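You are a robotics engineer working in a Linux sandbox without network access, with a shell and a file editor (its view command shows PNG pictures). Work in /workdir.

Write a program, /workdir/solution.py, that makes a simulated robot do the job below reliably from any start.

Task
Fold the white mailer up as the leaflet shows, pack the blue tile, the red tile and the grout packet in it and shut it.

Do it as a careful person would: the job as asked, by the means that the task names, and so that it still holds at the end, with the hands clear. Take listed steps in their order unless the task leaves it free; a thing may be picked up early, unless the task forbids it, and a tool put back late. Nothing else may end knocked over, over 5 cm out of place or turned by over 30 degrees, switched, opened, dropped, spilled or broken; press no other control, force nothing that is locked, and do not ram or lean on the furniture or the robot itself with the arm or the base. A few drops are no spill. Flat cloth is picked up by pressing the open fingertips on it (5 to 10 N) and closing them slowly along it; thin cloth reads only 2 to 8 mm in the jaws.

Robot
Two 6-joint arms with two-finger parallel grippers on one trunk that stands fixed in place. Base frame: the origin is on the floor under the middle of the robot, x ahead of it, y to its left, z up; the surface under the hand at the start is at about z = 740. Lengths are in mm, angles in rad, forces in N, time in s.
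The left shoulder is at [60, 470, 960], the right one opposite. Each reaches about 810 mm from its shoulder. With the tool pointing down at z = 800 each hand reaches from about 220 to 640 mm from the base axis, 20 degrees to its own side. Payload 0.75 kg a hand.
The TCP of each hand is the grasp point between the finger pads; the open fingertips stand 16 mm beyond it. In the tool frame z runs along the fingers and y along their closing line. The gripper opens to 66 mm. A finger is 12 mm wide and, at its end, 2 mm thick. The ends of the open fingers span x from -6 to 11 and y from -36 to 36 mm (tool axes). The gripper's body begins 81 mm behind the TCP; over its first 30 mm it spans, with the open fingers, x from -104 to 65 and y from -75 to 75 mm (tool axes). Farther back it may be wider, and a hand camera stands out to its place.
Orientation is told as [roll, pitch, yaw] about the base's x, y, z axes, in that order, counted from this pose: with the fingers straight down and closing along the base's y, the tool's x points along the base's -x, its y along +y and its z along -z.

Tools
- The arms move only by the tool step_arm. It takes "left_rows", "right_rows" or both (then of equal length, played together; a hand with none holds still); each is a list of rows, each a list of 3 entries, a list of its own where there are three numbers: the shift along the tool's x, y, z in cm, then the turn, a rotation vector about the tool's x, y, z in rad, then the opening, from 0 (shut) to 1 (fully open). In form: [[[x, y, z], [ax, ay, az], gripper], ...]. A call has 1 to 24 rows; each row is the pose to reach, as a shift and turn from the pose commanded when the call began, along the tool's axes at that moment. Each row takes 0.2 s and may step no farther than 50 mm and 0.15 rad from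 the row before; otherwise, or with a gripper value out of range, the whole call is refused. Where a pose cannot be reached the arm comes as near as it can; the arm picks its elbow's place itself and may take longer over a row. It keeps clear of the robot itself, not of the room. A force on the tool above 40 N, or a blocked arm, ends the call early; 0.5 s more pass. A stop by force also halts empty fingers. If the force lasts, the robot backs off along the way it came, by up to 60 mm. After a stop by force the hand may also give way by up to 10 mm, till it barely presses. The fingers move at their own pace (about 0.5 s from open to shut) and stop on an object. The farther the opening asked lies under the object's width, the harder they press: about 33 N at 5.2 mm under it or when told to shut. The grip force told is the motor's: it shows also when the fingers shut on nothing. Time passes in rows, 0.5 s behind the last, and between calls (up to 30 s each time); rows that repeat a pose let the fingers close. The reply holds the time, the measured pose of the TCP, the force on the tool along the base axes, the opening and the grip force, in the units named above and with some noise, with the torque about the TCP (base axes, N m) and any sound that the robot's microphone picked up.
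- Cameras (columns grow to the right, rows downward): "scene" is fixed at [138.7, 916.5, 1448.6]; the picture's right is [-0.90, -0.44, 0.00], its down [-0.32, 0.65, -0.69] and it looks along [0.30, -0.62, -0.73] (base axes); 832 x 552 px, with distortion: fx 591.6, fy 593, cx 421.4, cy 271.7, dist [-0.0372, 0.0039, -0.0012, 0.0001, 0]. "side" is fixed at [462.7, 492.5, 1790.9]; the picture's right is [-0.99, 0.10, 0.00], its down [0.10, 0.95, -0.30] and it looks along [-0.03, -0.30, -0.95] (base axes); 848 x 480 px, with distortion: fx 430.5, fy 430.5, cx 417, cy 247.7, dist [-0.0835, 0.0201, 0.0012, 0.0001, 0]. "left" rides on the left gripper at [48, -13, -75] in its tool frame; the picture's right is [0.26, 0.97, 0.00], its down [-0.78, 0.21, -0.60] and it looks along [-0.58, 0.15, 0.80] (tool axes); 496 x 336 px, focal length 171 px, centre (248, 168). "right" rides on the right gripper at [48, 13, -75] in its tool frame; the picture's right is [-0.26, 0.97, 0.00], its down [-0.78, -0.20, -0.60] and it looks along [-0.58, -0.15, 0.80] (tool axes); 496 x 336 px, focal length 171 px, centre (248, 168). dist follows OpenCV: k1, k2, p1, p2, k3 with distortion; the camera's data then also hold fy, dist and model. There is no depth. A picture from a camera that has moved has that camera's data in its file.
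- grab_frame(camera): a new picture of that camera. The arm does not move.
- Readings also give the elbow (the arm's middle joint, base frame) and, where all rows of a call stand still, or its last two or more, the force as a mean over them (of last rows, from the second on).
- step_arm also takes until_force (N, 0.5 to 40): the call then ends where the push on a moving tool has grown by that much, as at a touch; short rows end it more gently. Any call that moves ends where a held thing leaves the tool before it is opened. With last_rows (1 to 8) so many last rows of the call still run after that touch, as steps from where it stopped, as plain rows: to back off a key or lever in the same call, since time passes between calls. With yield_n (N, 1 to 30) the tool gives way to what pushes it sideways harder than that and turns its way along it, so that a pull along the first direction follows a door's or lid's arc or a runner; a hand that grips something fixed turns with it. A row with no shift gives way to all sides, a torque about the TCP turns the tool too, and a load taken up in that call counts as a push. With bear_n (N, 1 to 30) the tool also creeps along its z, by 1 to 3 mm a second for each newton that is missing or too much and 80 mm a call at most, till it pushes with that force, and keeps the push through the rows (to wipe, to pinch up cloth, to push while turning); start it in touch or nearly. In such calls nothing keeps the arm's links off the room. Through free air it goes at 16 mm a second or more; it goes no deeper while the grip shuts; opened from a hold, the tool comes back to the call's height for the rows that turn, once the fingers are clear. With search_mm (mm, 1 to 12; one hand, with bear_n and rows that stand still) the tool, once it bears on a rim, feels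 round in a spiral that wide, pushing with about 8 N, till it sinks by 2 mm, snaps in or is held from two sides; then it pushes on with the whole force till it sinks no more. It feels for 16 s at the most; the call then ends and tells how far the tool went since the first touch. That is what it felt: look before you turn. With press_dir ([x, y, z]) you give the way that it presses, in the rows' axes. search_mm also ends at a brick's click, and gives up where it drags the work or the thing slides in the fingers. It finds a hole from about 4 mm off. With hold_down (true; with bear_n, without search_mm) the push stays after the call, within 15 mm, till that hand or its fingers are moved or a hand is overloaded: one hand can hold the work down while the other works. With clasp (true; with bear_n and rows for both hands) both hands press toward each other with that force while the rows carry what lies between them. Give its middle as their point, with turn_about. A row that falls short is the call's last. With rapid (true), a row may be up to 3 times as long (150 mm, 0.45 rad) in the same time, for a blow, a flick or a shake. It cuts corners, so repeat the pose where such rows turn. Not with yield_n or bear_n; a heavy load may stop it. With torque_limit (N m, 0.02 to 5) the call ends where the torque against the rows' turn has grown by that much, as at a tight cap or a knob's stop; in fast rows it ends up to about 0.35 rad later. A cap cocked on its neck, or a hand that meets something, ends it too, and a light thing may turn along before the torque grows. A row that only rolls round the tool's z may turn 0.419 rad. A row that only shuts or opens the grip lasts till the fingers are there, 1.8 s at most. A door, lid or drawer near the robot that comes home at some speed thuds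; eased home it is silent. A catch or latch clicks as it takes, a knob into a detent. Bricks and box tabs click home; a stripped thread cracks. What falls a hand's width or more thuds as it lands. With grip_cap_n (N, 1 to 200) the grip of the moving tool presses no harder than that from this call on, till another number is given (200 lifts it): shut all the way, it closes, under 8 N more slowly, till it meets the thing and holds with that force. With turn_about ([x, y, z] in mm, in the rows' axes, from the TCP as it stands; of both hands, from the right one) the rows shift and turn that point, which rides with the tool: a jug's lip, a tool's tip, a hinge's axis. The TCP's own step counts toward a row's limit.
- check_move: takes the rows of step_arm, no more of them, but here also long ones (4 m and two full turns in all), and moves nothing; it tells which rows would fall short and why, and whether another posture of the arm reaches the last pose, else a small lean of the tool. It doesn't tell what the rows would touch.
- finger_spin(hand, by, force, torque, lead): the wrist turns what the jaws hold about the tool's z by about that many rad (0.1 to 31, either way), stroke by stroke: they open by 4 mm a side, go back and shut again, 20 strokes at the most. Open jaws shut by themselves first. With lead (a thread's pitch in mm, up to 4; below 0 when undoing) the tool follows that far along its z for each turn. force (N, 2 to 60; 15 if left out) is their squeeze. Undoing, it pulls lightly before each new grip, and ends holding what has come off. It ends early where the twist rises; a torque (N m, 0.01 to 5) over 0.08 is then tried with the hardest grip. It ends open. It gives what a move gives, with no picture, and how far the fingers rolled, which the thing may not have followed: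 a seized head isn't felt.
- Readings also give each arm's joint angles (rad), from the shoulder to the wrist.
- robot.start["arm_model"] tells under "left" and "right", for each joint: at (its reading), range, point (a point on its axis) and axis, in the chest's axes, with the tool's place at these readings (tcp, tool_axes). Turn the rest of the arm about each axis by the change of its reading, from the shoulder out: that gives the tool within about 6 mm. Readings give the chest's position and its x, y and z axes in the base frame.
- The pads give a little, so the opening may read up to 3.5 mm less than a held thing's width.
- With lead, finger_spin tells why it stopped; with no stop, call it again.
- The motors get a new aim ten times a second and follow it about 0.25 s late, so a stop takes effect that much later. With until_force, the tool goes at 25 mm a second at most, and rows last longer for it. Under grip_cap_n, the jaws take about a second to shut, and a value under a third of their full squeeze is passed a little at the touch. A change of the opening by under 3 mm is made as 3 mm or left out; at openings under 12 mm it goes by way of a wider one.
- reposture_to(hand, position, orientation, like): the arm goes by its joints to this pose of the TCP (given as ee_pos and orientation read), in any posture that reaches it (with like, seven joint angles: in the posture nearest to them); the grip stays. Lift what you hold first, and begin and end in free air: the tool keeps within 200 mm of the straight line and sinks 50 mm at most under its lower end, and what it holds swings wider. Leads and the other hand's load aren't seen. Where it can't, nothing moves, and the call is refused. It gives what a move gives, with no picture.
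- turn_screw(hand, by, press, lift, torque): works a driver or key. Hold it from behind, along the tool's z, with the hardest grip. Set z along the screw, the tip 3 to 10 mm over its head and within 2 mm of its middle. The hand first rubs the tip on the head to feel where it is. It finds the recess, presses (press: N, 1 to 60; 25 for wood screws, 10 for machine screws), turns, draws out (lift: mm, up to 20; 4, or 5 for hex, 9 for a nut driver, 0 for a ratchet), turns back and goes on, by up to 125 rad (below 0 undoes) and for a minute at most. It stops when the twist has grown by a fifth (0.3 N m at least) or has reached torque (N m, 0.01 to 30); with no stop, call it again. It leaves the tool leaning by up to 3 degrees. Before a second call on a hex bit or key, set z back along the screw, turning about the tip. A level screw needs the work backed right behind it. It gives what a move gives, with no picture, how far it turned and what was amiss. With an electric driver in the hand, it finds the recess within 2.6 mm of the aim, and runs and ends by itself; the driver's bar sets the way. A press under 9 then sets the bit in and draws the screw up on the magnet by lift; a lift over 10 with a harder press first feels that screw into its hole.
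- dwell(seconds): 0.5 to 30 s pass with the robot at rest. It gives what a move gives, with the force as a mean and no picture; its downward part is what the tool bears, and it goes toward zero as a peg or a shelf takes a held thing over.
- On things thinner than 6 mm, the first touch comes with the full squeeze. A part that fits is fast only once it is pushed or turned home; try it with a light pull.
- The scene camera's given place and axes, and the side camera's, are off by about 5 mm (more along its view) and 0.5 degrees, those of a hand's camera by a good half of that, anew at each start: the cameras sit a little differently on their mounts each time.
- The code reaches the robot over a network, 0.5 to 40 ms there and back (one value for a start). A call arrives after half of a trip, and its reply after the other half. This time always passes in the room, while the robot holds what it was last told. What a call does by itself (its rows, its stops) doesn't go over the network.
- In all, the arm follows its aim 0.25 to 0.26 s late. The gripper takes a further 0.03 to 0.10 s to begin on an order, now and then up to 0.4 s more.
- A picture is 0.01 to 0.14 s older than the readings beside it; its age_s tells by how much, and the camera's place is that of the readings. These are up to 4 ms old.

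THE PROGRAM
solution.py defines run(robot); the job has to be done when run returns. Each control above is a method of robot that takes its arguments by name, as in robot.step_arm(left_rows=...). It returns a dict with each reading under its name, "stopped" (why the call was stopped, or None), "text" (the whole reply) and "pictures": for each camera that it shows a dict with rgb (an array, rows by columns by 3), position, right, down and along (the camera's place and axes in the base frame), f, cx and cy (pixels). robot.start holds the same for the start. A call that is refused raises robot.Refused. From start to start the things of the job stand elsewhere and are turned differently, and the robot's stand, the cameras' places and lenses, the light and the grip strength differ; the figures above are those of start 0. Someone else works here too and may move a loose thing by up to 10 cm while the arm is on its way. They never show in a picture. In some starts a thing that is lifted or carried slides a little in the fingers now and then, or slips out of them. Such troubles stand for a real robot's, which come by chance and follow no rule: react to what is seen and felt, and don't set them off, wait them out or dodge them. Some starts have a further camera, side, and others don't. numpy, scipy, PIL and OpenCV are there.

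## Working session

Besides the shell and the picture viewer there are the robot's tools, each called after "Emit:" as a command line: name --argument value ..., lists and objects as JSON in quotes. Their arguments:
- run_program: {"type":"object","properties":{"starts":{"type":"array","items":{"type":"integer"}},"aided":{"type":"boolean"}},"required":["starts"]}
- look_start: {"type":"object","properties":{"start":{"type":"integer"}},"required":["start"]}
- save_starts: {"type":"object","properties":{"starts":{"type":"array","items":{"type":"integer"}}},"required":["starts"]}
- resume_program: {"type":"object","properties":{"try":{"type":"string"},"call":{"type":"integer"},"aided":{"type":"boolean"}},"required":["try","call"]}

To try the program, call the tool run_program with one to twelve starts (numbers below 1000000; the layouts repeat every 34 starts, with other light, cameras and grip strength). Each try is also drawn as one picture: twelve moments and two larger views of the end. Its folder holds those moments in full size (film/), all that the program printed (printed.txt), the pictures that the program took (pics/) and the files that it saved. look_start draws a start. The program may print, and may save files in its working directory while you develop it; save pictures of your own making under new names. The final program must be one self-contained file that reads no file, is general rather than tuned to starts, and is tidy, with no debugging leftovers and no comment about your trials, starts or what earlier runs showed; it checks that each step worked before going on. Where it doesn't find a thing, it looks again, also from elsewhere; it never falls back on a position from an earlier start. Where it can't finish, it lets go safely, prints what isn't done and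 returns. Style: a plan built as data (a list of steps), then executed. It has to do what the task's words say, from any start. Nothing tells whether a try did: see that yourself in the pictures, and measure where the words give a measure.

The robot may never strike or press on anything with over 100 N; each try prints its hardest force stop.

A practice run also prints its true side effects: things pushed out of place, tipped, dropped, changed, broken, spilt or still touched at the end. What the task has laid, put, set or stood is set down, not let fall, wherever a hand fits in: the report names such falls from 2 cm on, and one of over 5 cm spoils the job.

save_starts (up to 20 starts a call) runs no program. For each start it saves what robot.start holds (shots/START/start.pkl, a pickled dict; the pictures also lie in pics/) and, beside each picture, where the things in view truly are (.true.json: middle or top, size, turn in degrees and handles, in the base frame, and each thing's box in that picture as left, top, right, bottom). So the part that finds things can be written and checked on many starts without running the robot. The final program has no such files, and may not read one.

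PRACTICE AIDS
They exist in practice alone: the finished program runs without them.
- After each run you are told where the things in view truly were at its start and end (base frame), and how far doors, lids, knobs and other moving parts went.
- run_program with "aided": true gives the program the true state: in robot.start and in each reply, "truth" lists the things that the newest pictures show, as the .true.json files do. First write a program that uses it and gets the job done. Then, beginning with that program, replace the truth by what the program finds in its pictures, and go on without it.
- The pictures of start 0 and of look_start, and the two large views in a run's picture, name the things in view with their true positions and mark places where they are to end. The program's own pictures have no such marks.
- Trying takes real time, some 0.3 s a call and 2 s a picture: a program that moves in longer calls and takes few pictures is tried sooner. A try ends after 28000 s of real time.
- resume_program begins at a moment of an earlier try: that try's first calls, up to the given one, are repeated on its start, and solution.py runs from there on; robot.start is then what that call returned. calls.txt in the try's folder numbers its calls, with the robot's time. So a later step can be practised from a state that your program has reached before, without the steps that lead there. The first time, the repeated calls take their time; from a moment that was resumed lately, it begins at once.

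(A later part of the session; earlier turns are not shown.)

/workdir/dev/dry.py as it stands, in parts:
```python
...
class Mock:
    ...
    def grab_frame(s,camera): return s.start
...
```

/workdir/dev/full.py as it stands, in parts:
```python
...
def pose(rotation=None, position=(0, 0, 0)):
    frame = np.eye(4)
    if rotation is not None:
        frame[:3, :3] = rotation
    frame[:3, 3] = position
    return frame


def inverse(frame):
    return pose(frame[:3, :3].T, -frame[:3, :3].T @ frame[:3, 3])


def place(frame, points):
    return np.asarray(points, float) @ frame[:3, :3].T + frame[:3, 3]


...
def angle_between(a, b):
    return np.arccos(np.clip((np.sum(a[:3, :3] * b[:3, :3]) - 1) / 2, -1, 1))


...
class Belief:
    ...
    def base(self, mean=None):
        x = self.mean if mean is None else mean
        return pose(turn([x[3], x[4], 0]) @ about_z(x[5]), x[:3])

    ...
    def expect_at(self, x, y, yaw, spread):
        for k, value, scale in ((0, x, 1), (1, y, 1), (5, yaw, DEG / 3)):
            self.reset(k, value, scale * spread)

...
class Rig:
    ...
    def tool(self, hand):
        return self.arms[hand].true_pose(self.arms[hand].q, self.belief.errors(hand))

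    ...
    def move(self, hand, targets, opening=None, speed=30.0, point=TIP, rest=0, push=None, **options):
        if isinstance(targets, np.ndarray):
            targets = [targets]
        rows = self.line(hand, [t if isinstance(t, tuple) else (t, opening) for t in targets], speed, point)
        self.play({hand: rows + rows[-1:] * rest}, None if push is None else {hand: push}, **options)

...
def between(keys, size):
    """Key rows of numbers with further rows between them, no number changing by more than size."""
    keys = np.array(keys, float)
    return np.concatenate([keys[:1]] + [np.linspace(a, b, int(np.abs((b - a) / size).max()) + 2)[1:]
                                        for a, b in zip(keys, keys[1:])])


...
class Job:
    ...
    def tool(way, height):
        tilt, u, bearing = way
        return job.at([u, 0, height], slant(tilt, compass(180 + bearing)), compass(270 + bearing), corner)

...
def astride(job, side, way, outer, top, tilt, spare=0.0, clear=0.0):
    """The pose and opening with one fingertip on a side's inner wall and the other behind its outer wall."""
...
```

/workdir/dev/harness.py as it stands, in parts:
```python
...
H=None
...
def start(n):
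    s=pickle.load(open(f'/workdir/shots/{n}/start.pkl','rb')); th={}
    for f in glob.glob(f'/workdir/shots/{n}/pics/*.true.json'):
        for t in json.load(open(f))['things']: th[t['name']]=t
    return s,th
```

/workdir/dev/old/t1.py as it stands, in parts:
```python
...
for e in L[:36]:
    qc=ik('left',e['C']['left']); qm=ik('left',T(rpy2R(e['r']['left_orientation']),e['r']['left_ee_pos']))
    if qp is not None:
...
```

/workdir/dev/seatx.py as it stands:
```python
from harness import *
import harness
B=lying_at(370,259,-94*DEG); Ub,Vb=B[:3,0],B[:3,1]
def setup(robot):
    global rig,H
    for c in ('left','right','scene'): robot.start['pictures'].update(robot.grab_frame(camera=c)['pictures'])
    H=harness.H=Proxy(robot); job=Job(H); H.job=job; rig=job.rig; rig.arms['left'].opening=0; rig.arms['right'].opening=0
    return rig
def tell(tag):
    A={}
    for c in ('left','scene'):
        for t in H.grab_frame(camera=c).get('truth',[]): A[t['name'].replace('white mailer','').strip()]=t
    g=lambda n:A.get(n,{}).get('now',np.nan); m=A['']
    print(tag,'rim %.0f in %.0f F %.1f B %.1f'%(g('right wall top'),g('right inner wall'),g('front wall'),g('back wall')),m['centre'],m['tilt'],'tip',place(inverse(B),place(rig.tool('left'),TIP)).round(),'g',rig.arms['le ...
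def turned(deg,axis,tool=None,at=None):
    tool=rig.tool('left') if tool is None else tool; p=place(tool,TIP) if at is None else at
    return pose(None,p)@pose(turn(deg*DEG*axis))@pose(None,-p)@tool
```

```bash
cd /workdir; cat dev/parts/h_plan.py; cat dev/parts/d_walls.py
```

```text
# -------------------------------------------------------------------- plan


def let_go(job, hand):
    """Sets down what a hand carries, opens it (mainly by its upper finger) and draws it back."""
    rig, arm = job.rig, job.rig.arms[hand]
    if arm.load is not None and arm.width > 10:
        with suppress(Failure):
            rig.move(hand, raised(rig.tool(hand), TABLE - place(rig.tool(hand), TIP)[2]), speed=5, until_force=15)
    arm.load, tool = None, rig.aimed(hand)
    with suppress(Failure):
        rig.move(hand, [(tool @ pose(None, np.sign(tool[2, 1]) * more / 2 * V), min(arm.width + 14 + more, OPEN))
                        for more in steps(0, min(60 * abs(tool[2, 1]), OPEN - arm.width), 10)], rest=2, grip_cap_n=200)
    for distance, lift in ((80, 12), (40, 30), (0, 60)):
        with suppress(Failure):
            return job.back_off(hand, distance, lift)


def hold_floor(job):
    """Keeps the half folded mailer from tipping up or sliding, with a left finger on its floor."""
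    def tool(way, w):
        u, v, spin = way
        return job.at([u, v, w], -W, spin * V)

    if not job.locked:
        job.belief.expect_at(*job.work_place, 10)
    way = job.roomiest("left", product((-20, -35, 0), (5, -15), (-1, 1)), lambda way: [
        (tool(way, 150), {}), (tool(way, 2), {})], 0, ["floor", "left inner"], enough=10)
    job.go("left", tool(way, 150), 0, 0, [tool(way, 2)])
    job.rig.move("left", tool(way, 2), speed=12)
    job.rig.move("left", tool(way, 2), push=-7 * W)
    note(job, "floor")


def free_right_hand(job):
    """The right hand lets go of the half folded mailer while the left one holds it, and pins it if no side is in."""
    with suppress(Failure):
        hold_floor(job)
    let_go(job, "right")
    if not job.locked:
        job.expect(dict.fromkeys(ENDS, 42) | {"%s %s ear" % where: 74 for where in EARS}, 10)
        with suppress(Failure):
            job.look(measure=2 * loose_creases(job))
            pin_blank(job)
    let_go(job, "left")


def loose_creases(job):
    return [name for name in CREASES if not any(name in side_panels(side) for side in job.locked)
            and "rim" not in name and not (job.locked and name in ENDS)]


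def clear_hands(job):
    for hand in ("right", "left", "right"):
        with suppress(Failure):
            job.park(hand)


def take_stock(job):
    """Looks anew at every crease that is not locked, from one place after another if need be."""
    for shift, *attitude in job.in_turn("stock", [((-70, 60, 260), 0, 0, -30), ((-40, 150, 240), 10, -90, -70)]):
        with suppress(Failure):
            job.go("left", hovering(np.r_[job.belief.mean[:2], 0] + shift, *attitude), OPEN, 2)
        with suppress(Failure):
            return job.look(measure=2 * loose_creases(job))


def recover(job, afresh):
    """Frees the hands, unless the right one holds the blank down and may go on doing so, and sees how things stand."""
    let_go(job, "left")
    if not afresh and (pinned(job) or walls_held(job)):
        take_stock(job)
        if pinned(job) or walls_held(job):
            return
    if job.tippy:
        free_right_hand(job)
    else:
        let_go(job, "right")
    if surveyed(job):
        take_stock(job)
    if locked(job, "right") and not wings_inside(job):
        with suppress(Failure):
            open_lid(job)


def surveyed(job):
    return "board" in job.things


def calibrated(job, hand):
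    return hand in job.calibrated


def within_reach(job):
    """Whether the mailer lies near enough to its place; half folded, it is moved only if a hand has lacked room."""
    awkward = job.tippy and not job.locked or bent(job, "left wing", 20)
    slack = 8 if awkward and not job.cramped else 3.5 if locked(job, "right") else 2
    return in_place(job, slack) or walls_held(job) or wings_inside(job)


def locked(job, side):
    return side in job.locked


# What a step is for, the test that tells that it is done, and its moves: each a function with its arguments.
Step = namedtuple("Step", "purpose test moves")

PLAN = [
    Step("find the mailer and the goods", (surveyed,), [(survey,)]),
    Step("push the board aside", (board_aside,), [(push_board_aside,)]),
    Step("slide the mailer between the hands", (within_reach,), [(slide_mailer,)]),
    Step("sight the mailer with the right hand", (calibrated, "right"), [(calibrate, "right")]),
    *(Step(f"crease the {side} {end} ear", (bent, f"{side} {end} ear", 62), [(pin_blank,), (fold_ear, side, end)])
      for side, end in EARS),
    Step("crease the front wall", (bent, "front", 12), [(pin_blank,), (crease_wall, "front", 55)]),
    Step("crease the back wall", (bent, "back", 12), [(pin_blank,), (crease_wall, "back", 70)]),
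    Step("crease the left side", (left_side_creased,), [(pin_blank,), (crease_left_side,)]),
    Step("stand the walls up", (walls_up,), [(pin_blank,), (stand_front_wall,), (stand_back_wall,)]),
    Step("lay the lid back", (lid_back,), [(lay_lid_back,)]),
    Step("roll in the left side", (locked, "left"), [(roll_left_side,), (leave_ears,)]),
    Step("raise the right side", (bent, "right outer", 30), [(take_right_side,), (raise_right_side,)]),
    Step("roll in the right side", (locked, "right"), [(swing_right_side,), (roll_right_side,)]),
    Step("set the box straight", (within_reach,), [(slide_mailer,)]),
    *(Step(f"pack the {name}", (packed, name), [(pack, name)]) for name in GOODS),
    Step("set the packed box straight", (within_reach,), [(slide_mailer,)]),
    Step("fold the wings in", (wings_inside,), [(fold_left_wing,), (fold_right_wing,), (lower_wings,)]),
    Step("tuck the flap in", (tuck_inside,), [(fold_tuck,), (tuck_in,)]),
    Step("press the lid shut", (shut,), [(press_lid,)]),
    Step("push the board back", (board_back,), [(push_board_back,)]),
]
TRIES_PER_STEP = 5


def call(job, function, *arguments):
    return function(job, *arguments)


def work_through(job):
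    """Does those steps of the plan that are not done yet; gives the step that fails, if one does."""
    for step in PLAN:
        try:
            if not call(job, *step.test):
                for move in step.moves:
                    call(job, *move)
                if not call(job, *step.test):
                    raise Failure("it did not come out as it should")
        except Failure as trouble:
            print(f"Could not {step.purpose}: {trouble}")
            job.cramped = isinstance(trouble, NoRoom)
            return step
    return None


def give_up(job, step):
    for hand in ("left", "right"):
        let_go(job, hand)
    with suppress(Failure):
        if surveyed(job) and not board_back(job):
            push_board_back(job)
    print("Not done:", "; ".join(later.purpose for later in PLAN[PLAN.index(step):-1] or [step]))


def run(robot):
    job, failures = Job(robot), Counter()
    while step := work_through(job):
        failures[step.purpose] += 1
        if failures[step.purpose] == TRIES_PER_STEP:
            give_up(job, step)
            break
        recover(job, afresh=failures[step.purpose] % 2 == 0)
    clear_hands(job)
# ---------------------------------------------------------- ears and walls

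EAR_LENGTH, EAR_PRESS = 57.2, 13.0
UPRIGHT = {"front": 90, "back": 90}
EAR_SPOTS = np.array([88, 78, 100, 72])
RIGHT_EARS = ["right front ear", "right back ear"]
# A hold across both right ears: the hand's tilt, and how much deeper the front ear lies under its finger.
EarHold = namedtuple("EarHold", "tilt skew")


def sprung_back(angle):
    """Where a crease comes to rest after it has been bent so far."""
    return 0.55 * (angle - 8)


def slope_of(job, name):
    return np.arccos(np.clip(job.local(name)[2, 2], -1, 1)) / DEG


def pinned(job):
    return job.ways.get("right") == "pin" and job.rig.arms["right"].pressing


def pin_blank(job):
    """Pins the blank's right end to the table with the right hand."""
    rig, corner = job.rig, [7.8, 0, 16]

    def tool(way, height):
        tilt, u, bearing = way
        return job.at([u, 0, height], slant(tilt, compass(180 + bearing)), compass(270 + bearing), corner)

    if pinned(job):
        return
    ways = [(tilt, u, bearing) for tilt, u in ((50, 205), (42, 215), (33, 222)) for bearing in (0, -12)]
    way = job.approach("right", ways, lambda way: [(tool(way, 40), {}), (tool(way, 0), {})], OPEN, NAMES, enough=8)
    rig.move("right", tool(way, 1), speed=8)
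    for push in (8, 18):
        rig.move("right", tool(way, 1), push=-push * W)
    note(job, "pinned", "right", point=corner)
    if place(rig.tool("right"), corner)[2] > TABLE + 5:
        raise Failure("the right hand does not get down to the blank")
    job.ways["right"] = "pin"


def tip_flap(job, name, radius, spots, most):
    """Stands one fingertip on a flat flap's crease, nips its edge with the other and tips it up."""
    rig, hinge = job.rig, PANELS[name][1][0]
    s, span = np.sign(hinge), min(radius, 61)
    last, least = (most, 5) if radius > span else (0.6 * most, 10)

    def tool(way, angle, height=0.0, roll=0.0):
        v, spin = way
        lift = turn(-s * angle * DEG * V)
        return job.at([hinge - s, v, height] + lift @ [s * radius, 0, 0], slant(angle + level + roll, s * U),
                      spin * s * U, pad(span, spin))

    def feel(roll, finger):
        rig.move("left", tool(way, 0, -1.5 + max(roll, 0), roll), push=-4 * W, rest=1)
        return place(rig.tool("left"), pad(OPEN, finger * way[1]))[2]

    held = pinned(job)
    inward = -3 * s * job.belief.base()[:3, 0] if held else -4 * W
    for push in (5, 7, 6, 7, 8, 6):
        if slope_of(job, name) > least:
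            return
        level = -1.3
        way = job.approach("left", product(job.in_turn(name, spots), (1, -1)), lambda way: [
            (tool(way, *key), {}) for key in ((0, 45), (0, 0), (most, 0))], OPEN, job.lying(), enough=8)
        rig.move("left", [tool(way, 0, 10, -2), tool(way, 0, 0, -2)], speed=6)
        table, card = feel(-2, 1), feel(2, -1)
        level = -np.clip(card - table - 0.1, 0.3, 2.7) / OPEN / DEG
        rig.move("left", tool(way, 0, -1.2), push=-4 * W)
        for force in (-4 * W, inward - push * W):
            rig.move("left", tool(way, 0, -1.2), span - 3, push=force)
        note(job, f"felt {table:.2f} {card:.2f} nipped %.2f %.2f" % tuple(place(rig.tool("left"), pad(rig.arms["left"].width, finger * way[1]))[2] for finger in (1, -1)))
        with suppress(Failure):
            rig.move("left", [tool(way, a, -1.2) for a in np.r_[steps(0, most, 5), steps(most, last, 5)[1:]]],
                     span - 9, push=inward - push * W, grip_cap_n=8 if held else 5, carrying=True)
        note(job, "tipped", cam="left")
        rig.move("left", raised(rig.aimed("left"), 45), OPEN, 15, rest=1, grip_cap_n=200)
        job.expect({name: sprung_back(most)})
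        job.belief.expect_at(*where_mailer(job), 2 if held else 12)
        job.look("left", *rig.fixed[:0 if held else 1], measure=[name])
    if slope_of(job, name) <= least:
        raise Failure(f"the {name} did not come up")


def swing_flap(job, name, length, options, most, gap, overlap):
    """Puts one finger behind a flap's raised edge and swings it over; gives the hand's pose for any angle."""
    hinge, axis = (np.r_[v, 0] for v in PANELS[name][1:3])
    out, first = unit(hinge), job.angle(name)

    def tool(way, angle, clear=0.0, height=0.0):
        tilt, leans, spot, spin = way
        lie = turn(max(angle, 84 - tilt) * DEG * axis) @ out
        bite = np.interp(angle, [60, 90], [min(length * np.sin(first * DEG) - 2.3, 12), 12])
        edge = place(job.local(name, {name: angle}), hinge + length * out + spot * abs(axis) - CARD / 2 * W)
        return job.at(edge + (clear - np.interp(angle, [25, 70], [overlap, 0])) * out + height * W - bite * lie,
                      turn(np.interp(angle, [30, 60], leans) * DEG * abs(out)) @ slant(tilt, -out),
                      spin * out, pad(gap, spin))

    way = job.approach("left", options, lambda way: [
        (tool(way, first, 9, 40), {})] + [(tool(way, angle), {name: angle}) for angle in steps(first, most, 30)],
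        gap, job.lying(name), enough=8)
    first = job.angle(name)
    job.rig.move("left", [tool(way, first, 9)] + [tool(way, a) for a in steps(first, max(first, 48), 6)], speed=8)
    job.rig.move("left", [tool(way, a) for a in steps(max(first, 48), most, 8)])
    note(job, "most")
    return partial(tool, way)


def fold_ear(job, side, end):
    """Bends an ear far over, so that it stays standing."""
    ear, spots, rest = f"{side} {end} ear", ENDS[end] * EAR_SPOTS, sprung_back(142)
    for overlap in (3.5, 5.5, 7):
        tip_flap(job, ear, EAR_LENGTH, spots, 42)
        options = product((12, 6), ((0, 0), (-12, 0), (-20, 0)), spots, (1, -1))
        tool = swing_flap(job, ear, EAR_LENGTH, options, 146, 40, overlap)
        job.rig.move("left", [tool(a) for a in steps(146, rest - 5, 8)] + [tool(rest - 5, 8), tool(rest - 5, 8, 35)],
                     speed=15, rest=1)
        job.expect({ear: rest})
        job.look("left", measure=[ear])
        if bent(job, ear, 64):
            return
    raise Failure(f"the {ear} does not stand")


def bent(job, crease, least):
    return job.angle(crease) >= least


def raise_wall(job, end, most):
    """Raises the front or back wall by its left ear; one that is raised only part way is let back down."""
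    rig, e, ear = job.rig, ENDS[end], f"left {end} ear"

    def tool(way, wall, flap, out=0):
        bias, spin, _ = way
        frame = job.local(ear, {end: wall, ear: flap})
        return job.at(place(frame, [-127, e * 108, 0]), frame[:3, :3] @ compass(-e * (most - 32 + bias)),
                      spin * frame[:3, 2], TIP + out * W)

    def keys(way):
        first, free = job.angle(end), job.angle(ear)
        if most < 85:
            return np.array([(first, free), (most, free + way[2]), (sprung_back(most), free)])
        return np.array([(first, free), (np.clip(first + 15, 60, 80), 90), (most, 95 + way[2])])

    def path(way):
        first, middle, last = keys(way)
        return [(tool(way, *first, 40), {})] + [(tool(way, *key), {end: key[0], ear: key[1]}) for key in np.r_[
            np.linspace(first, middle, 4), np.linspace(middle, last, 3)[1:]]]

    options = product((0, -7, 7, -14, 14, -22, -30), (1, -1), (0, -6, 6, 12))
    way = job.approach("left", options, path, 24, [ear], enough=15)
    rig.move("left", tool(way, *keys(way)[0]), speed=10)
    rig.grip("left", 0)
    job.tippy |= end == "back"
    rig.move("left", [tool(way, *key) for key in between(keys(way), 5)])
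    note(job, "most", cam="right")
    job.expect(dict(zip((end, ear), keys(way)[-1])))


def crease_wall(job, end, most):
    raise_wall(job, end, most)
    job.rig.grip("left", 24)
    job.back_off("left", 40)
    job.look("left", "right", measure=[end])


def on_ears(job, way, canted=0.0, height=0.0, inward=0.0):
    """The pose and opening in which a hand's fingers lie across the right ears' top edges."""
    tilt, skew = way
    front, back = (place(job.local(f"right {end} ear", UPRIGHT), [117, e * 125.9, 0]) for end, e in ENDS.items())
    depths, s = np.array([14 + skew, 14]), np.sign(tilt)
    touches = np.c_[7.8 + 0.2 * depths, [0, 0], 16 - depths]
    span = np.sqrt(np.sum((back - front) ** 2 - (touches[1] - touches[0]) ** 2))
    opening = span - (1.2 + 0.27 * depths).sum()
    touches[:, 1] = (opening / 2 + 1.2 + 0.27 * depths) * [s, -s]
    inside = hand_pose(np.eye(4), touches[0], touches[1] - touches[0], W, np.zeros(3))
    cant = turn(canted * DEG * U)
    across = job.at(front + [-inward, 0, height], cant @ (back - front), cant @ slant(tilt, -U), np.zeros(3))
    return across @ inverse(inside), min(opening, OPEN)


def stand_front_wall(job):
    """The left hand swings the front wall up and holds it until a right finger bears on its ear."""
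    rig, options = job.rig, product((12, 5, -2), ((0, 0), (0, 20), (-15, 0)), (-35, -55), (1, -1))
    upright = inverse(job.belief.base()) @ swing_flap(job, "front", HEIGHT, options, 94, OPEN, 3)(94)
    spin = -np.sign(upright[1, 1])
    for opening in (14, 0):
        rig.move("left", job.at(place(upright, pad(OPEN, spin)), slant(6, -V), -spin * V, pad(opening, spin)),
                 opening, 8, rest=1)
    job.back_off("right", 10, 15)
    job.expect({"front": 92, "left front ear": 88, "left outer": job.angle("left outer") - 6})
    job.look("left", "right", measure=["front"])
    if not bent(job, "front", 80):
        raise Failure("the front wall did not come up")
    tow(job)
    way = job.roomiest("right", product((62, 55, 58, 68), (18, 12, 24)), lambda way: [
        (on_ears(job, way, 22, 30)[0], {}), (on_ears(job, way, 22)[0], UPRIGHT),
        (on_ears(job, way, 0, 0, 12)[0], UPRIGHT)], 62, RIGHT_EARS)
    job.go("right", *on_ears(job, way, 22, 30), 2, [on_ears(job, way)[0]])
    job.look("right")
    rig.move("right", [on_ears(job, way, 22)], speed=6)
    rig.move("right", [on_ears(job, way, 22)], push=-8 * W)
    note(job, "pressed", "right", "right")
    rig.grip("left", 24)
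    job.back_off("left", 40)
    job.look("left", "right", measure=["front"])
    if not bent(job, "front", 80):
        raise Failure("the front wall does not stay up")
    job.ways["right"] = EarHold(*way)


def stand_back_wall(job):
    """The left hand raises the back wall, and the right hand's other finger comes down on its ear."""
    rig, way = job.rig, job.ways["right"]
    raise_wall(job, "back", 91)
    rig.move("right", [on_ears(job, way, a) for a in steps(22, 0, 3)], push=-8 * W)
    for push in (EAR_PRESS, 0.8 * EAR_PRESS):
        with suppress(Failure):
            rig.move("right", [on_ears(job, way)], push=-push * W)
            rig.move("right", [on_ears(job, way, inward=12)], speed=4, push=-push * W)
            break
    note(job, "in", "right", "right")
    rig.grip("left", 20)
    job.back_off("left", 40)
    job.expect({"left back ear": 88, "right front ear": 97, "right back ear": 105, "left outer": None} | UPRIGHT)
    job.look(measure=[*ENDS, "left outer"])


def walls_held(job):
    return (isinstance(job.ways.get("right"), EarHold) and job.rig.arms["right"].pressing
            and all(bent(job, end, 82) for end in ENDS) and bent(job, "left outer", 30))


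def walls_up(job):
    return "left" in job.locked or walls_held(job)


def lay_lid_back(job):
    """Bends the lid away, so that it leaves room over the box."""
    first, most = job.angle("lid"), -85

    def tool(way, angle, clear=0):
        closing, tilt = way
        return job.at(place(job.local("lid", {"lid": angle}), [-30, 225, 2 + clear]),
                      slant(np.interp(angle, [-60, 0], [15, tilt]), V), compass(closing))

    way = job.approach("left", product((180, 0, 90, 270), (42, 55)), lambda way: [(tool(way, first, 15), {})] + [
        (tool(way, a), {"lid": a}) for a in steps(first, most, 30)], 0, ["lid"])
    job.rig.move("left", [tool(way, a) for a in np.r_[steps(first, most, 6), steps(most, 0.4 * most, 5)]])
    job.back_off("left", 40)
    job.expect({"lid": most / 2})
    job.look("left", *job.rig.fixed, measure=["lid"])


def lid_back(job):
    return "left" in job.locked or job.angle("lid") < -25
```

```bash
cd /workdir; cat > dev/exp.py <<'EOF'
from seatx import *
import seatx
def run(robot):
    rig=setup(robot); tell('start')
    A={}
    for c in ('left','right','scene'):
        for t in robot.grab_frame(camera=c).get('truth',[]): A[t['name'].replace('white mailer','').strip()]=t
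    print({k:round(t['now'],1) for k,t in A.items() if 'now' in t})
    print(robot.start['left_ee_pos'],robot.start['left_orientation'])
EOF
```

```text
(no output)
```

Emit:
resume_program --try "087_start8023" --call 324 --aided true

```text
start 8023: the program ran to its end; ended at 558 s after 10 calls; force stops 0; side effects: sample box right inner is still touched; picture: runs/095_start8023/film.png
truly, at the start (base frame, mm): white mailer middle [386.0, 282.0, 741.0], turned -58.0 degrees; blue tile middle [364.0, -165.0, 757.0], turned -49.0 degrees; white mailer inside top [389.0, 284.0, 742.0], turned -58.0 degrees; red tile middle [429.0, -111.0, 757.0], turned -49.0 degrees; grout packet middle [495.0, -57.0, 758.0], turned -54.0 degrees; sample board middle [429.0, -111.0, 744.0], turned -51.0 degrees; white mailer front wall middle [305.0, 232.0, 741.0], turned to 0.0 degrees (shut 90.0, open 0.0); white mailer right outer wall middle [454.0, 172.0, 741.0], turned to 0.0 degrees (shut 90.0, open 0.0); white mailer right front ear middle [370.0, 130.0, 741.0], turned to -0.0 degrees (shut 90.0, open 0.0); white mailer right wall top middle [473.0, 141.0, 741.0], turned to 0.0 degrees (shut 90.0, open 0.0); white mailer back wall middle [466.0, 332.0, 741.0], turned to -0.0 degrees (shut 90.0, open 0.0); white mailer right back ear middle [528.0, 229.0, 741.0], turned to 0.0 degrees (shut 90.0, open 0.0); white mailer right inner wall middle [492.0, 110.0, 741.0], turned to 0.0 degrees (shut 90.0, open 0.0); white mailer left outer wall middle [317.0, 393.0, 741.0], turned to -0.0 degrees (shut 90.0, open 0.0); white mailer left front ear middle [243.0, 336.0, 741.0], turned to -0.0 degrees (shut 90.0, open 0.0); white mailer left back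 ear middle [402.0, 434.0, 741.0], turned to 0.0 degrees (shut 90.0, open 0.0)
truly, at the end (base frame, mm): white mailer middle [361.0, 264.0, 741.0], turned -94.0 degrees; blue tile middle [364.0, -165.0, 757.0], turned -49.0 degrees; white mailer inside top [365.0, 263.0, 742.0], turned -94.0 degrees; red tile middle [429.0, -111.0, 757.0], turned -49.0 degrees; grout packet middle [495.0, -57.0, 758.0], turned -54.0 degrees; white mailer right wall top middle [354.0, 161.0, 809.0], turned to 87.6 degrees (shut 90.0, open 0.0); white mailer right inner wall middle [357.0, 196.0, 811.0], turned to 8.1 degrees (shut 90.0, open 0.0); white mailer right back ear middle [389.0, 168.0, 774.0], turned to 89.1 degrees (shut 90.0, open 0.0); white mailer right outer wall middle [355.0, 163.0, 775.0], turned to 81.9 degrees (shut 90.0, open 0.0); white mailer right front ear middle [322.0, 172.0, 773.0], turned to 89.3 degrees (shut 90.0, open 0.0); white mailer right lid wing middle [456.0, 144.0, 854.0], turned to 0.4 degrees (shut 90.0, open 0.0); white mailer back wall middle [423.0, 259.0, 775.0], turned to 89.4 degrees (shut 90.0, open 0.0); white mailer lid middle [463.0, 257.0, 853.0], turned to -41.6 degrees (shut 90.0, open 0.0); white mailer front wall middle [301.0, 268.0, 775.0], turned to 90.5 degrees (shut 90.0, open 0.0); white mailer left wall top middle [368.0, 357.0, 809.0], turned to 88.3 degrees (shut 90.0, open 0.0); white mailer left inner wall middle [367.0, 355.0, 776.0], turned to 91.9 degrees (shut 90.0, open 0.0)
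truly, parts that move: white mailer front wall turns from 90 (shut) to 0 (open) degrees: 0 at the start, 0 to 90.5 on the way, 90.5 at the end; white mailer right outer wall turns from 90 (shut) to 0 (open) degrees: 0 at the start, 0 to 81.9 on the way, 81.9 at the end; white mailer right front ear turns from 90 (shut) to 0 (open) degrees: -0 at the start, -0 to 89.3 on the way, 89.3 at the end; white mailer right wall top turns from 90 (shut) to 0 (open) degrees: 0 at the start, 0 to 88.8 on the way, 87.6 at the end; white mailer back wall turns from 90 (shut) to 0 (open) degrees: -0 at the start, -0 to 89.4 on the way, 89.4 at the end; white mailer right back ear turns from 90 (shut) to 0 (open) degrees: 0 at the start, 0 to 89.1 on the way, 89.1 at the end; white mailer right inner wall turns from 90 (shut) to 0 (open) degrees: 0 at the start, 0 to 10.5 on the way, 8.1 at the end; white mailer left outer wall turns from 90 (shut) to 0 (open) degrees: -0 at the start, -0 to -0 on the way, -0 at the end
start rim 88 in 8 F 90.5 B 89.4 [361.0, 264.0, 741.0] 0 tip [80. 21. 67.] g 65.9 F [ 0. -1.  1.] N 0.1 clicks 0
{'right wall top': 87.6, 'right inner wall': 8.1, 'right back ear': 89.1, 'right outer wall': 81.9, 'right front ear': 89.3, 'right lid wing': 0.4, 'back wall': 89.4, 'lid': -41.6, 'front wall': 90.5, 'left wall top': 88.3, 'left inner wall': 91.9}
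[385.6, 171.5, 823.0] [0.253, -0.213, -0.087]
```

```bash
cd /workdir; cat runs/094_start8023/printed.txt | cut -c1-200; cat dev/seats.py; cat dev/redo.py; grep -n "PANELS = " -A32 dev/parts/a_core.py | head -70; grep -n "^HALF_LENGTH\|^CARD\|^HEIGHT\|^OPEN\|^TIP" dev/parts/a_core.py
```

```text
start rim 48 in 111 F 90.6 B 89.5 [365.0, 262.0, 741.0] 0 tip [87. 20. 40.] g 20.5 F [-0. -2. -1.] N 1.0 clicks 0
squeezed rim 59 in 120 F 90.6 B 89.5 [369.0, 264.0, 752.0] 6 tip [93. 24. 42.] g 5.4 F [-6.  6.  2.] N 15.4 clicks 0
waited rim 59 in 120 F 90.6 B 89.5 [369.0, 264.0, 752.0] 6 tip [93. 24. 42.] g 5.4 F [-5.  7.  2.] N 15.7 clicks 0
rocked rim 61 in 118 F 90.6 B 89.5 [370.0, 258.0, 742.0] 1 tip [95. 24. 43.] g 5.8 F [ 7. -8. -5.] N 15.9 clicks 0
seated 8 rim 64 in 116 F 90.6 B 89.5 [369.0, 261.0, 741.0] 0 tip [92. 22. 34.] g 6.5 F [ 1. -0. 11.] N 7.1 clicks 0
seated 14 rim 65 in 115 F 90.6 B 89.5 [369.0, 261.0, 741.0] 0 tip [93. 20. 27.] g 5.8 F [ 3. -4. 21.] N 13.5 clicks 0
# seats.py RUNMIN : rim angle / width / force through the seating of both sides
from harness import *
import re
for d in sorted(glob.glob('/workdir/runs/*_start*')):
    r,s=re.search(r'(\d+)_start(\d+)',d).groups()
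    if int(r)<int(sys.argv[1]) or not os.path.exists(d+'/log.pkl'): continue
    out=''
    for e in load(f'{r}:{s}'):
        if e['tag'] in ('rolled','squeezed','rocked','seated','worked'):
            g=lambda n: e['angles'].get(n.replace('wall top','rim').replace(' wall',''),np.nan)
            side='right' if g('right wall top')>30 else 'left'
            if e['tag']=='rolled': out+=' | '+side[0].upper()+' F%.1f B%.1f'%(g('front wall'),g('back wall'))
            else: out+=' %s%.0f'%(e['tag'][:2],g(side+' wall top'))+('(%.0f)'%(g(side+' wall top')+g(side+' inner wall')) if e['tag']=='squeezed' else '')
    if out: print(r,s,out)
"""goes on blind from a mark of a run: redo.py RUN:START CALL"""
from dry import *
def diagnose():
    travel=Rig.travel
    def told(self,hand,target,opening=None,points=np.zeros((0,3)),rest=0,then=()):
        try: return travel(self,hand,target,opening,points,rest,then)
        except Failure:
            arm=self.arms[hand]; o=arm.opening if opening is None else opening; Bi=inverse(self.belief.base()); P=np.r_[points,self.cloud(OTHER[hand])]; goal=self.posture(hand,[target,*then])[0]
            def tell(tag,q):
                g=[self.gap(hand,q,o,p[None]) for p in P[::2]]; p=P[::2][np.argmin(g)]; T=arm.true_pose(q,self.belief.errors(hand))
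                print(tag,q,'tip',place(Bi@T,TIP).round(),'gap %.0f none %.0f'%(min(g),self.gap(hand,q,o,P[:0])),'box',place(Bi,p).round(),'tool',place(inverse(T),p).round())
            tell('from',arm.aim)
            if goal is not None:
                tell('to',goal[0])
                for rows in list(self.routes(hand,target,goal[0]))[::3]: k=np.argmin([self.gap(hand,q,o,P) for q in rows]); tell(f' {k}/{len(rows)}',rows[k])
            raise
    Rig.travel=told
if __name__=='__main__':
    d=rundir(sys.argv[1]); n=int(d.rsplit('start',1)[1]); M=marks(sys.argv[1]); k=max(k for k in M if k<=int(sys.argv[2])); name,ij,t,blob,th=M[k]; job=upgrade(pickle.loads(blob)); job.true=dict(job.things); print(k,name); exec(os.environ.get('DO',''))
    m=blind(n%34); m.A=copy.deepcopy(job.rig.arms); diagnose()
    for h,a in job.rig.arms.items(): m.put(h,a.forward(a.q),a.q); m.C[h]=a.command
    m.r['time_s']=t; m.start=dict(m.r); os.makedirs('/tmp/dry',exist_ok=True); os.chdir('/tmp/dry')
    def resumed(robot): job.rig.robot=harness.H; return job,ij
    harness.resumed=resumed; session(m,pics=0,fails=int(os.environ.get('FAILS',0)),choices=1,stop=os.environ.get('STOP','?')); os.system('grep -E "chose|MARK|PRINT|File|END" log.txt | tail -%s | cut -c1-200'%os.environ.get('N',6))
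394:PANELS = cut_blank()
395-NAMES = list(PANELS)
396-CREASES = NAMES[1:]
397-
398-
399-def lineage(name):
400-    return [] if name == "floor" else [name] + lineage(PANELS[name][0])
401-
402-
403-CARRIED_BY = np.array([[crease in lineage(name) for crease in CREASES] for name in NAMES])
404-
405-
406-def draw_blank():
407-    chart = np.zeros((1000, 1000), np.uint8)
408-    for index, name in enumerate(NAMES):
409-        cv2.fillPoly(chart, [np.round(np.add(PANELS[name][3], [250, 150]) * 32).astype(np.int32)], index + 1, shift=4)
410-    return chart.astype(np.int8) - 1
411-
412-
413-CHART = draw_blank()
414-
415-
416-def panel_at(points):
417-    """Which panel lies at these points of the flat blank (-1 for none)."""
418-    cells = np.clip(np.round((points + [250, 150]) * 2), 0, 999).astype(int)
419-    return CHART[cells[..., 1], cells[..., 0]]
420-
421-
422-CUT, FOLD, SLOT, SLOT_END = range(4)
423-
424-
425-def mark_blank():
426-    """Points along the blank's edges: their panel, place, tangent, outward direction and sort."""
90:TIP = np.array([3.0, 0.0, 16.0])
91:OPEN = 66.0
356:CARD = 1.6
357:HALF_LENGTH, HALF_WIDTH, HEIGHT = 95.75, 61.0, 68.0
```

```bash
cd /workdir; python3 -c "
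import cv2,glob,numpy as np
F=sorted(glob.glob('runs/095_start8023/pics/*.png'));print(F)
ims=[cv2.imread(f) for f in F[-3:-1]]
cv2.imwrite('view/sheet.png',cv2.resize(np.hstack(ims),None,fx=1.3,fy=1.3))"
```

```text
['runs/095_start8023/pics/369_left.png', 'runs/095_start8023/pics/370_right.png', 'runs/095_start8023/pics/371_scene.png', 'runs/095_start8023/pics/374_left.png', 'runs/095_start8023/pics/375_scene.png', 'runs/095_start8023/pics/376_left.png', 'runs/095_start8023/pics/377_right.png', 'runs/095_start8023/pics/378_scene.png']
```

View /workdir/view/sheet.png

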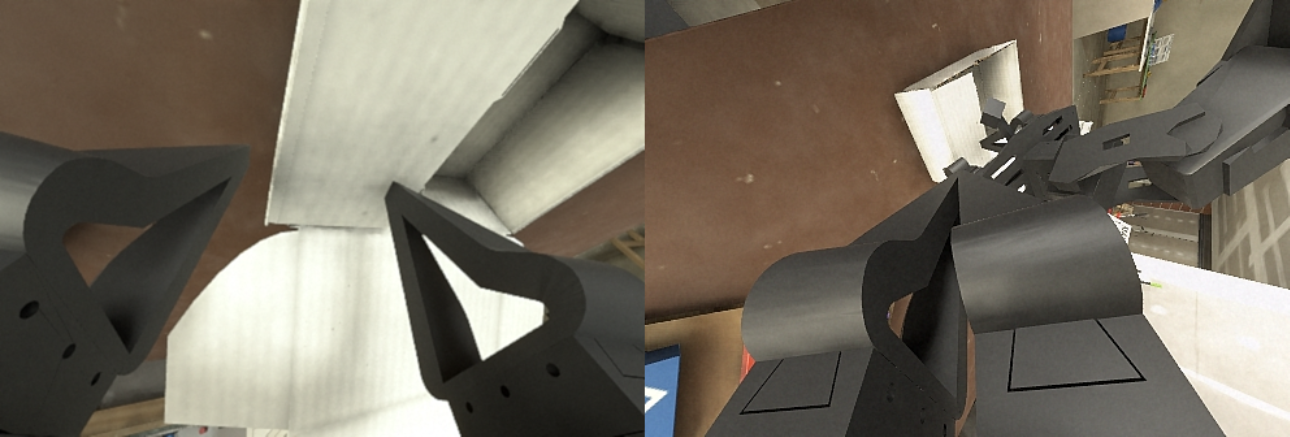

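```bash
cd /workdir; sed -n 356,393p dev/parts/a_core.py; grep -n "def at\b" -A8 dev/parts/b_job.py; grep -n "def expect_at" -A10 dev/parts/a_core.py; grep -n "    def move" -A62 dev/parts/a_core.py
```

```text
CARD = 1.6
HALF_LENGTH, HALF_WIDTH, HEIGHT = 95.75, 61.0, 68.0
EAR_HINGE = 93.4
SIDES = {"right": 1, "left": -1}
ENDS = {"front": -1, "back": 1}


def cut_blank():
    """Each panel's parent, a point on its crease, the crease's direction and its outline."""
    def mirrored(outline, u, v=1):
        return [(u * a, v * b) for a, b in outline]

    def whole(half):
        return half + mirrored(half, -1)[::-1]

    panels = {
        "floor": (None, None, None, whole([(95.75, -61), (95.75, 61)])),
        "front": ("floor", (0, -61), (-1, 0), whole([(93.4, -61), (93.4, -129), (10.5, -129), (8.5, -122.8),
                                                     (3.5, -119)])),
        "back": ("floor", (0, 61), (1, 0), whole([(93.4, 61), (93.4, 129)])),
        "lid": ("back", (0, 129), (1, 0), whole([(87.5, 129), (87.5, 248.2)])),
        "tuck": ("lid", (0, 248.2), (1, 0), whole([(83.7, 248.2), (83.7, 289), (80.8, 300), (72.5, 308.8),
                                                   (61, 312)]))}
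    outer = [(95.75, -61.7), (163.8, -61.7), (163.8, 61.7), (95.75, 61.7)]
    rim = [(163.8, -59.3), (168.7, -59.2), (168.7, 59.2), (163.8, 59.3)]
    inner = [(168.7, -59.2), (235, -55.8), (235, -44.5), (236.6, -43), (236.6, -22), (235, -20.5)]
    inner += mirrored(inner, 1, -1)[::-1]
    wing = [(87.5, 131.5), (96, 131.8), (107, 135.5), (116, 141.5), (126, 150.5), (138, 166.5), (147.6, 182),
            (147.6, 223), (87.5, 244.3)]
    ear = [(93.4, 63), (147, 63.3), (150.6, 68), (150.6, 111.7), (125, 125.3), (93.4, 127.5)]
    for side, s in SIDES.items():
        for name, parent, outline in (("outer", "floor", outer), ("rim", side + " outer", rim),
                                      ("inner", side + " rim", inner), ("wing", "lid", wing),
                                      ("front ear", "front", mirrored(ear, 1, -1)), ("back ear", "back", ear)):
            panels[f"{side} {name}"] = (parent, (s * outline[0][0], 0), (0, -s), mirrored(outline, s))
    return panels


98:    def at(self, position, pointing, closing, point=TIP):
99-        return hand_pose(self.belief.base(), position, pointing, np.asarray(closing, float), point)
100-
101-    def local(self, name, angles=()):
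102-        """A panel's frame in the mailer's, with some creases at other angles."""
103-        return unfold(np.eye(4), self.belief.angles() | dict(angles))[name]
104-
105-    def lying(self, *more):
106-        return [name for name, frame in self.belief.panels().items() if frame[2, 2] > 0.9] + list(more)
568:    def expect_at(self, x, y, yaw, spread):
569-        for k, value, scale in ((0, x, 1), (1, y, 1), (5, yaw, DEG / 3)):
570-            self.reset(k, value, scale * spread)
571-
572-    def camera(self, view, mean=None, wobble=np.zeros(6)):
573-        """A view's true camera pose, and the point that its errors turn about."""
574-        errors = (self.mean if mean is None else mean)[self.PARTS[view.name]]
575-        if view.q is None:
576-            centre = view.picture["position"]
577-            return nudge(errors + wobble, centre) @ camera_pose(view.picture), centre
578-        arm = self.arms[view.name]
973:    def move(self, hand, targets, opening=None, speed=30.0, point=TIP, rest=0, push=None, **options):
974-        if isinstance(targets, np.ndarray):
975-            targets = [targets]
976-        rows = self.line(hand, [t if isinstance(t, tuple) else (t, opening) for t in targets], speed, point)
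977-        self.play({hand: rows + rows[-1:] * rest}, None if push is None else {hand: push}, **options)
978-
979-    def posture(self, hand, path):
980-        """Joint angles at some poses and how easily the arm gets through them, with the wrist turned the better way."""
981-        arm, errors = self.arms[hand], self.belief.errors(hand)
982-        spare = min(UPPER_ARM + FOREARM - np.linalg.norm(place(tool, [0, 0, -HAND]) - arm.shoulder - errors[:3])
983-                    for tool in path)
984-        first = arm.solve(path[0], arm.aim)
985-        ways = wrapped(np.array([first, first * [1, 1, 1, 1, -1, 1] + [0, 0, 0, np.pi, 0, np.pi]]))
986-        best = None, -np.inf
987-        for q in sorted(ways, key=lambda q: abs(q[3]) > 2.1) if spare > 2 else ():
988-            rows, stops, off = [wrapped(arm.joints_for(path[0], errors, q))], [0], 0.0
989-            for a, b in zip(path, path[1:]):
990-                count = int(max(angle_between(a, b) / 0.1, np.linalg.norm(a[:3, 3] - b[:3, 3]) / 15)) + 1
991-                for share in np.linspace(0, 1, count + 1)[1:]:
992-                    tool = blend(a, b, share, TIP)
993-                    rows += arm.follow(tool, errors, rows[-1])
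994-                    if abs(rows[-1][4]) < 2 * STRAIGHT:
995-                        off = max(off, angle_between(tool, arm.true_pose(rows[-1], errors)))
996-                stops.append(len(rows) - 1)
997-            rows = np.array(rows)
998-            margins = np.minimum(rows - LOWER, UPPER - rows).min(0)
999-            if margins.min() > 0.06 and abs(rows[0, 4]) > STRAIGHT:
1000-                ease = min(spare, max(24 - 3 * off / DEG - 4 * np.ptp(rows[:, 3]), 0.5 - off))
1001-                twist = min(margins[3::2])
1002-                best = max(best, (rows[stops], min(ease, 40 * twist)), key=lambda pair: pair[1])
1003-                if twist > 0.5:
1004-                    return rows[stops], ease
1005-        return best
1006-
1007-    def routes(self, hand, target, goal):
1008-        """Ways to a pose as rows of joint angles, from the most direct to the highest."""
1009-        arm, errors = self.arms[hand], self.belief.errors(hand)
1010-
1011-        def rise(frame, q, height, back, aside):
1012-            rows, drift = [q], -back * frame[:2, 2] + [0, -aside * SIDES[hand]]
1013-            for lift in np.arange(20, height - place(frame, TIP)[2] + 20, 20):
1014-                higher = pose(None, [*(min(lift, 100) * drift), lift]) @ frame
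1015-                wrist = place(higher, [0, 0, -HAND]) - arm.shoulder
1016-                spare = np.sqrt(max((UPPER_ARM + FOREARM - 15) ** 2 - wrist[2] ** 2, 0)) - np.hypot(*wrist[:2])
1017-                higher[:2, 3] += unit(wrist[:2]) * min(spare, 0)
1018-                rows += arm.follow(higher, errors, rows[-1])
1019-            return rows
1020-
1021-        for height, drift in product(TABLE + np.array([0, 80, 130, 180, 230, 290, 350]), ((0, 0), (1.5, 0), (0, 1))):
1022-            up, down = rise(self.aimed(hand), arm.aim, height, *drift), rise(target, goal, height, *drift)[::-1]
1023-            count = int(np.abs((down[0] - up[-1]) * [1.6, 1.6, 1.3, 1, 1, 1]).max() / 0.1) + 1
1024-            yield up[1:] + list(np.linspace(up[-1], down[0], count + 1)[1:]) + down[1:]
1025-
1026-    def travel(self, hand, target, opening=None, points=np.zeros((0, 3)), rest=0, then=()):
1027-        """Takes a hand to a pose, clear of some points and of the other arm, and ready for further poses."""
1028-        arm = self.arms[hand]
1029-        opening = arm.opening if opening is None else opening
1030-        points = np.r_[points, self.cloud(OTHER[hand])]
1031-        posture = self.posture(hand, [target, *then])[0]
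1032-        if posture is None:
1033-            raise NoRoom(f"the {hand} arm cannot reach that far")
1034-        ends = [(q, self.gap(hand, q, opening, points)) for q in (arm.aim, posture[0])]
1035-        if ends[1][1] < 0:
```

```bash
cd /workdir; cat >> dev/seatx.py <<'EOF'
def tell2(tag):
    A={}
    for c in ('left','scene'):
        for t in H.grab_frame(camera=c).get('truth',[]): A[t['name'].replace('white mailer','').strip()]=t
    g=lambda n:A.get(n,{}).get('now',np.nan); m=A['']
    print(tag,'out %.1f rim %.0f in %.0f F %.1f B %.1f'%(g('right outer wall'),g('right wall top'),g('right inner wall'),g('front wall'),g('back wall')),m['centre'],m['tilt'],'tip',place(inverse(B),place(rig.tool('left'),TIP)).round(),'g',rig.arms['left'].width,'F',np.round(H.r['left_wrist_force']),'clicks',rig.clicks)
def fitted(job):
    """poses of the roll as at call 324 of 087_start8023"""
    job.belief.expect_at(361,264,-94*DEG,1); t=rig.tool('left')
    way=min([(-1,18,12),(1,18,12)],key=lambda w:angle_between(astride(job,'right',w,86,107,14,20)[0],t))
    D=t@inverse(astride(job,'right',way,86,107,14,20)[0])
    res=place(B,[87,20,40])-place(D@astride(job,'right',way,90,163,-6,0)[0],TIP); print('res',res@B[:3,:3],'planned end',place(inverse(job.belief.base())@astride(job,'right',way,90,163,-6,0)[0],TIP))
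    def f(*key,share=1):
        T,o=astride(job,'right',way,*key); return pose(None,share*res)@D@T,o
    return f
EOF
cat > dev/exp.py <<'EOF'
from seatx import *
import seatx
def run(robot):
    rig=setup(robot); job=harness.H.job; rig.arms['left'].opening=66; f=fitted(job)
    keys=between([(86,107,14,20),(90,118,14,0),(90,135,6,0),(90,163,-6,0)],8)
    for i,k in enumerate(keys):
        rig.move('left',[f(*k,share=min((i+1)/3,1))]); tell2(str(np.round(k)))
EOF
```

```text
(no output)
```

Emit:
resume_program --try "087_start8023" --call 324 --aided true

```text
start 8023: the program ran to its end; ended at 569 s after 38 calls; force stops 0; side effects: sample box right side is still touched; sample box right inner is still touched; picture: runs/096_start8023/film.png
truly, at the start (base frame, mm): white mailer middle [386.0, 282.0, 741.0], turned -58.0 degrees; blue tile middle [364.0, -165.0, 757.0], turned -49.0 degrees; white mailer inside top [389.0, 284.0, 742.0], turned -58.0 degrees; red tile middle [429.0, -111.0, 757.0], turned -49.0 degrees; grout packet middle [495.0, -57.0, 758.0], turned -54.0 degrees; sample board middle [429.0, -111.0, 744.0], turned -51.0 degrees; white mailer front wall middle [305.0, 232.0, 741.0], turned to 0.0 degrees (shut 90.0, open 0.0); white mailer right outer wall middle [454.0, 172.0, 741.0], turned to 0.0 degrees (shut 90.0, open 0.0); white mailer right front ear middle [370.0, 130.0, 741.0], turned to -0.0 degrees (shut 90.0, open 0.0); white mailer right wall top middle [473.0, 141.0, 741.0], turned to 0.0 degrees (shut 90.0, open 0.0); white mailer back wall middle [466.0, 332.0, 741.0], turned to -0.0 degrees (shut 90.0, open 0.0); white mailer right back ear middle [528.0, 229.0, 741.0], turned to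 0.0 degrees (shut 90.0, open 0.0); white mailer right inner wall middle [492.0, 110.0, 741.0], turned to 0.0 degrees (shut 90.0, open 0.0); white mailer left outer wall middle [317.0, 393.0, 741.0], turned to -0.0 degrees (shut 90.0, open 0.0); white mailer left front ear middle [243.0, 336.0, 741.0], turned to -0.0 degrees (shut 90.0, open 0.0); white mailer left back ear middle [402.0, 434.0, 741.0], turned to 0.0 degrees (shut 90.0, open 0.0)
truly, at the end (base frame, mm): white mailer middle [363.0, 261.0, 741.0], turned -93.0 degrees; blue tile middle [364.0, -165.0, 757.0], turned -49.0 degrees; white mailer inside top [367.0, 261.0, 742.0], turned -93.0 degrees; red tile middle [429.0, -111.0, 757.0], turned -49.0 degrees; grout packet middle [495.0, -57.0, 758.0], turned -54.0 degrees; white mailer right back ear middle [392.0, 165.0, 774.0], turned to 89.5 degrees (shut 90.0, open 0.0); white mailer right wall top middle [358.0, 166.0, 810.0], turned to 66.9 degrees (shut 90.0, open 0.0); white mailer right inner wall middle [359.0, 181.0, 780.0], turned to 92.0 degrees (shut 90.0, open 0.0); white mailer right outer wall middle [358.0, 165.0, 775.0], turned to 88.8 degrees (shut 90.0, open 0.0); white mailer right front ear middle [325.0, 169.0, 773.0], turned to 89.5 degrees (shut 90.0, open 0.0); white mailer back wall middle [425.0, 257.0, 775.0], turned to 89.4 degrees (shut 90.0, open 0.0); white mailer right lid wing middle [459.0, 142.0, 854.0], turned to 0.4 degrees (shut 90.0, open 0.0); white mailer front wall middle [303.0, 264.0, 775.0], turned to 90.5 degrees (shut 90.0, open 0.0); white mailer lid middle [465.0, 255.0, 853.0], turned to -41.5 degrees (shut 90.0, open 0.0); white mailer left inner wall middle [369.0, 352.0, 776.0], turned to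 91.8 degrees (shut 90.0, open 0.0); white mailer left back ear middle [403.0, 352.0, 774.0], turned to 89.6 degrees (shut 90.0, open 0.0)
truly, parts that move: white mailer front wall turns from 90 (shut) to 0 (open) degrees: 0 at the start, 0 to 90.5 on the way, 90.5 at the end; white mailer right outer wall turns from 90 (shut) to 0 (open) degrees: 0 at the start, 0 to 88.8 on the way, 88.8 at the end; white mailer right front ear turns from 90 (shut) to 0 (open) degrees: -0 at the start, -0 to 89.5 on the way, 89.5 at the end; white mailer right wall top turns from 90 (shut) to 0 (open) degrees: 0 at the start, 0 to 91.5 on the way, 66.9 at the end; white mailer back wall turns from 90 (shut) to 0 (open) degrees: -0 at the start, -0 to 89.4 on the way, 89.4 at the end; white mailer right back ear turns from 90 (shut) to 0 (open) degrees: 0 at the start, 0 to 89.5 on the way, 89.5 at the end; white mailer right inner wall turns from 90 (shut) to 0 (open) degrees: 0 at the start, 0 to 107.1 on the way, 92 at the end; white mailer left outer wall turns from 90 (shut) to 0 (open) degrees: -0 at the start, -0 to -0 on the way, -0 at the end
res [ 5.3  0.8 -1.1] planned end [87.3 17.8 28.5]
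[ 86. 107.  14.  20.] out 80.1 rim 89 in 8 F 90.5 B 89.4 [362.0, 263.0, 741.0] 0 tip [82. 22. 67.] g 65.9 F [-1.  2.  2.] clicks 0
[ 87. 111.  14.  13.] out 78.8 rim 92 in 11 F 90.5 B 89.4 [362.0, 264.0, 741.0] 0 tip [81. 21. 64.] g 61.6 F [-3.  4.  4.] clicks 0
[ 89. 114.  14.   7.] out 79.2 rim 81 in 25 F 90.5 B 89.4 [361.0, 261.0, 741.0] 0 tip [81. 21. 62.] g 55.8 F [ 0. -0.  7.] clicks 0
[ 90. 118.  14.   0.] out 80.0 rim 68 in 44 F 90.5 B 89.4 [361.0, 260.0, 741.0] 0 tip [81. 22. 60.] g 49.3 F [ 4. -7.  4.] clicks 0
[ 90. 124.  11.   0.] out 80.7 rim 58 in 57 F 90.5 B 89.4 [361.0, 260.0, 741.0] 0 tip [81. 21. 58.] g 47.2 F [ 6. -9. -1.] clicks 0
[ 90. 129.   9.   0.] out 81.9 rim 45 in 74 F 90.5 B 89.4 [362.0, 260.0, 741.0] 0 tip [82. 22. 57.] g 43.2 F [ 4. -6.  1.] clicks 0
[ 90. 135.   6.   0.] out 82.9 rim 34 in 88 F 90.5 B 89.4 [362.0, 260.0, 741.0] 0 tip [82. 21. 56.] g 41.0 F [ 3. -6.  3.] clicks 0
[ 90. 142.   3.   0.] out 84.6 rim 18 in 107 F 90.5 B 89.4 [363.0, 260.0, 741.0] 0 tip [83. 22. 55.] g 37.1 F [ 3. -4.  4.] clicks 0
[ 90. 149.   0.   0.] out 87.3 rim 55 in 86 F 90.5 B 89.4 [364.0, 261.0, 741.0] 0 tip [85. 22. 50.] g 31.7 F [ 4. -4. -1.] clicks 0
[ 90. 156.  -3.   0.] out 88.0 rim 61 in 86 F 90.5 B 89.4 [363.0, 259.0, 741.0] 0 tip [86. 21. 44.] g 26.6 F [ 7. -7. -4.] clicks 0
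[ 90. 163.  -6.   0.] out 88.8 rim 67 in 92 F 90.5 B 89.4 [363.0, 261.0, 741.0] 0 tip [87. 21. 41.] g 20.5 F [ 7. -7. -3.] clicks 0
```

```bash
cd /workdir
cat > dev/exp.py <<'EOF'
from seatx import *
import seatx
def run(robot):
    rig=setup(robot); job=harness.H.job; rig.arms['left'].opening=66; f=fitted(job)
    keys=between([(86,107,14,20,0),(90,106,9,0,10),(90,118,2,0,12),(90,135,-3,0,12),(90,163,-6,0,12)],8)
    for i,k in enumerate(keys):
        T,o=f(*k[:4],share=min((i+1)/3,1)); rig.move('left',[(pose(None,-k[4]*Ub)@T,o)]); tell2(str(np.round(k).astype(int)))
EOF
```

```text
(no output)
```

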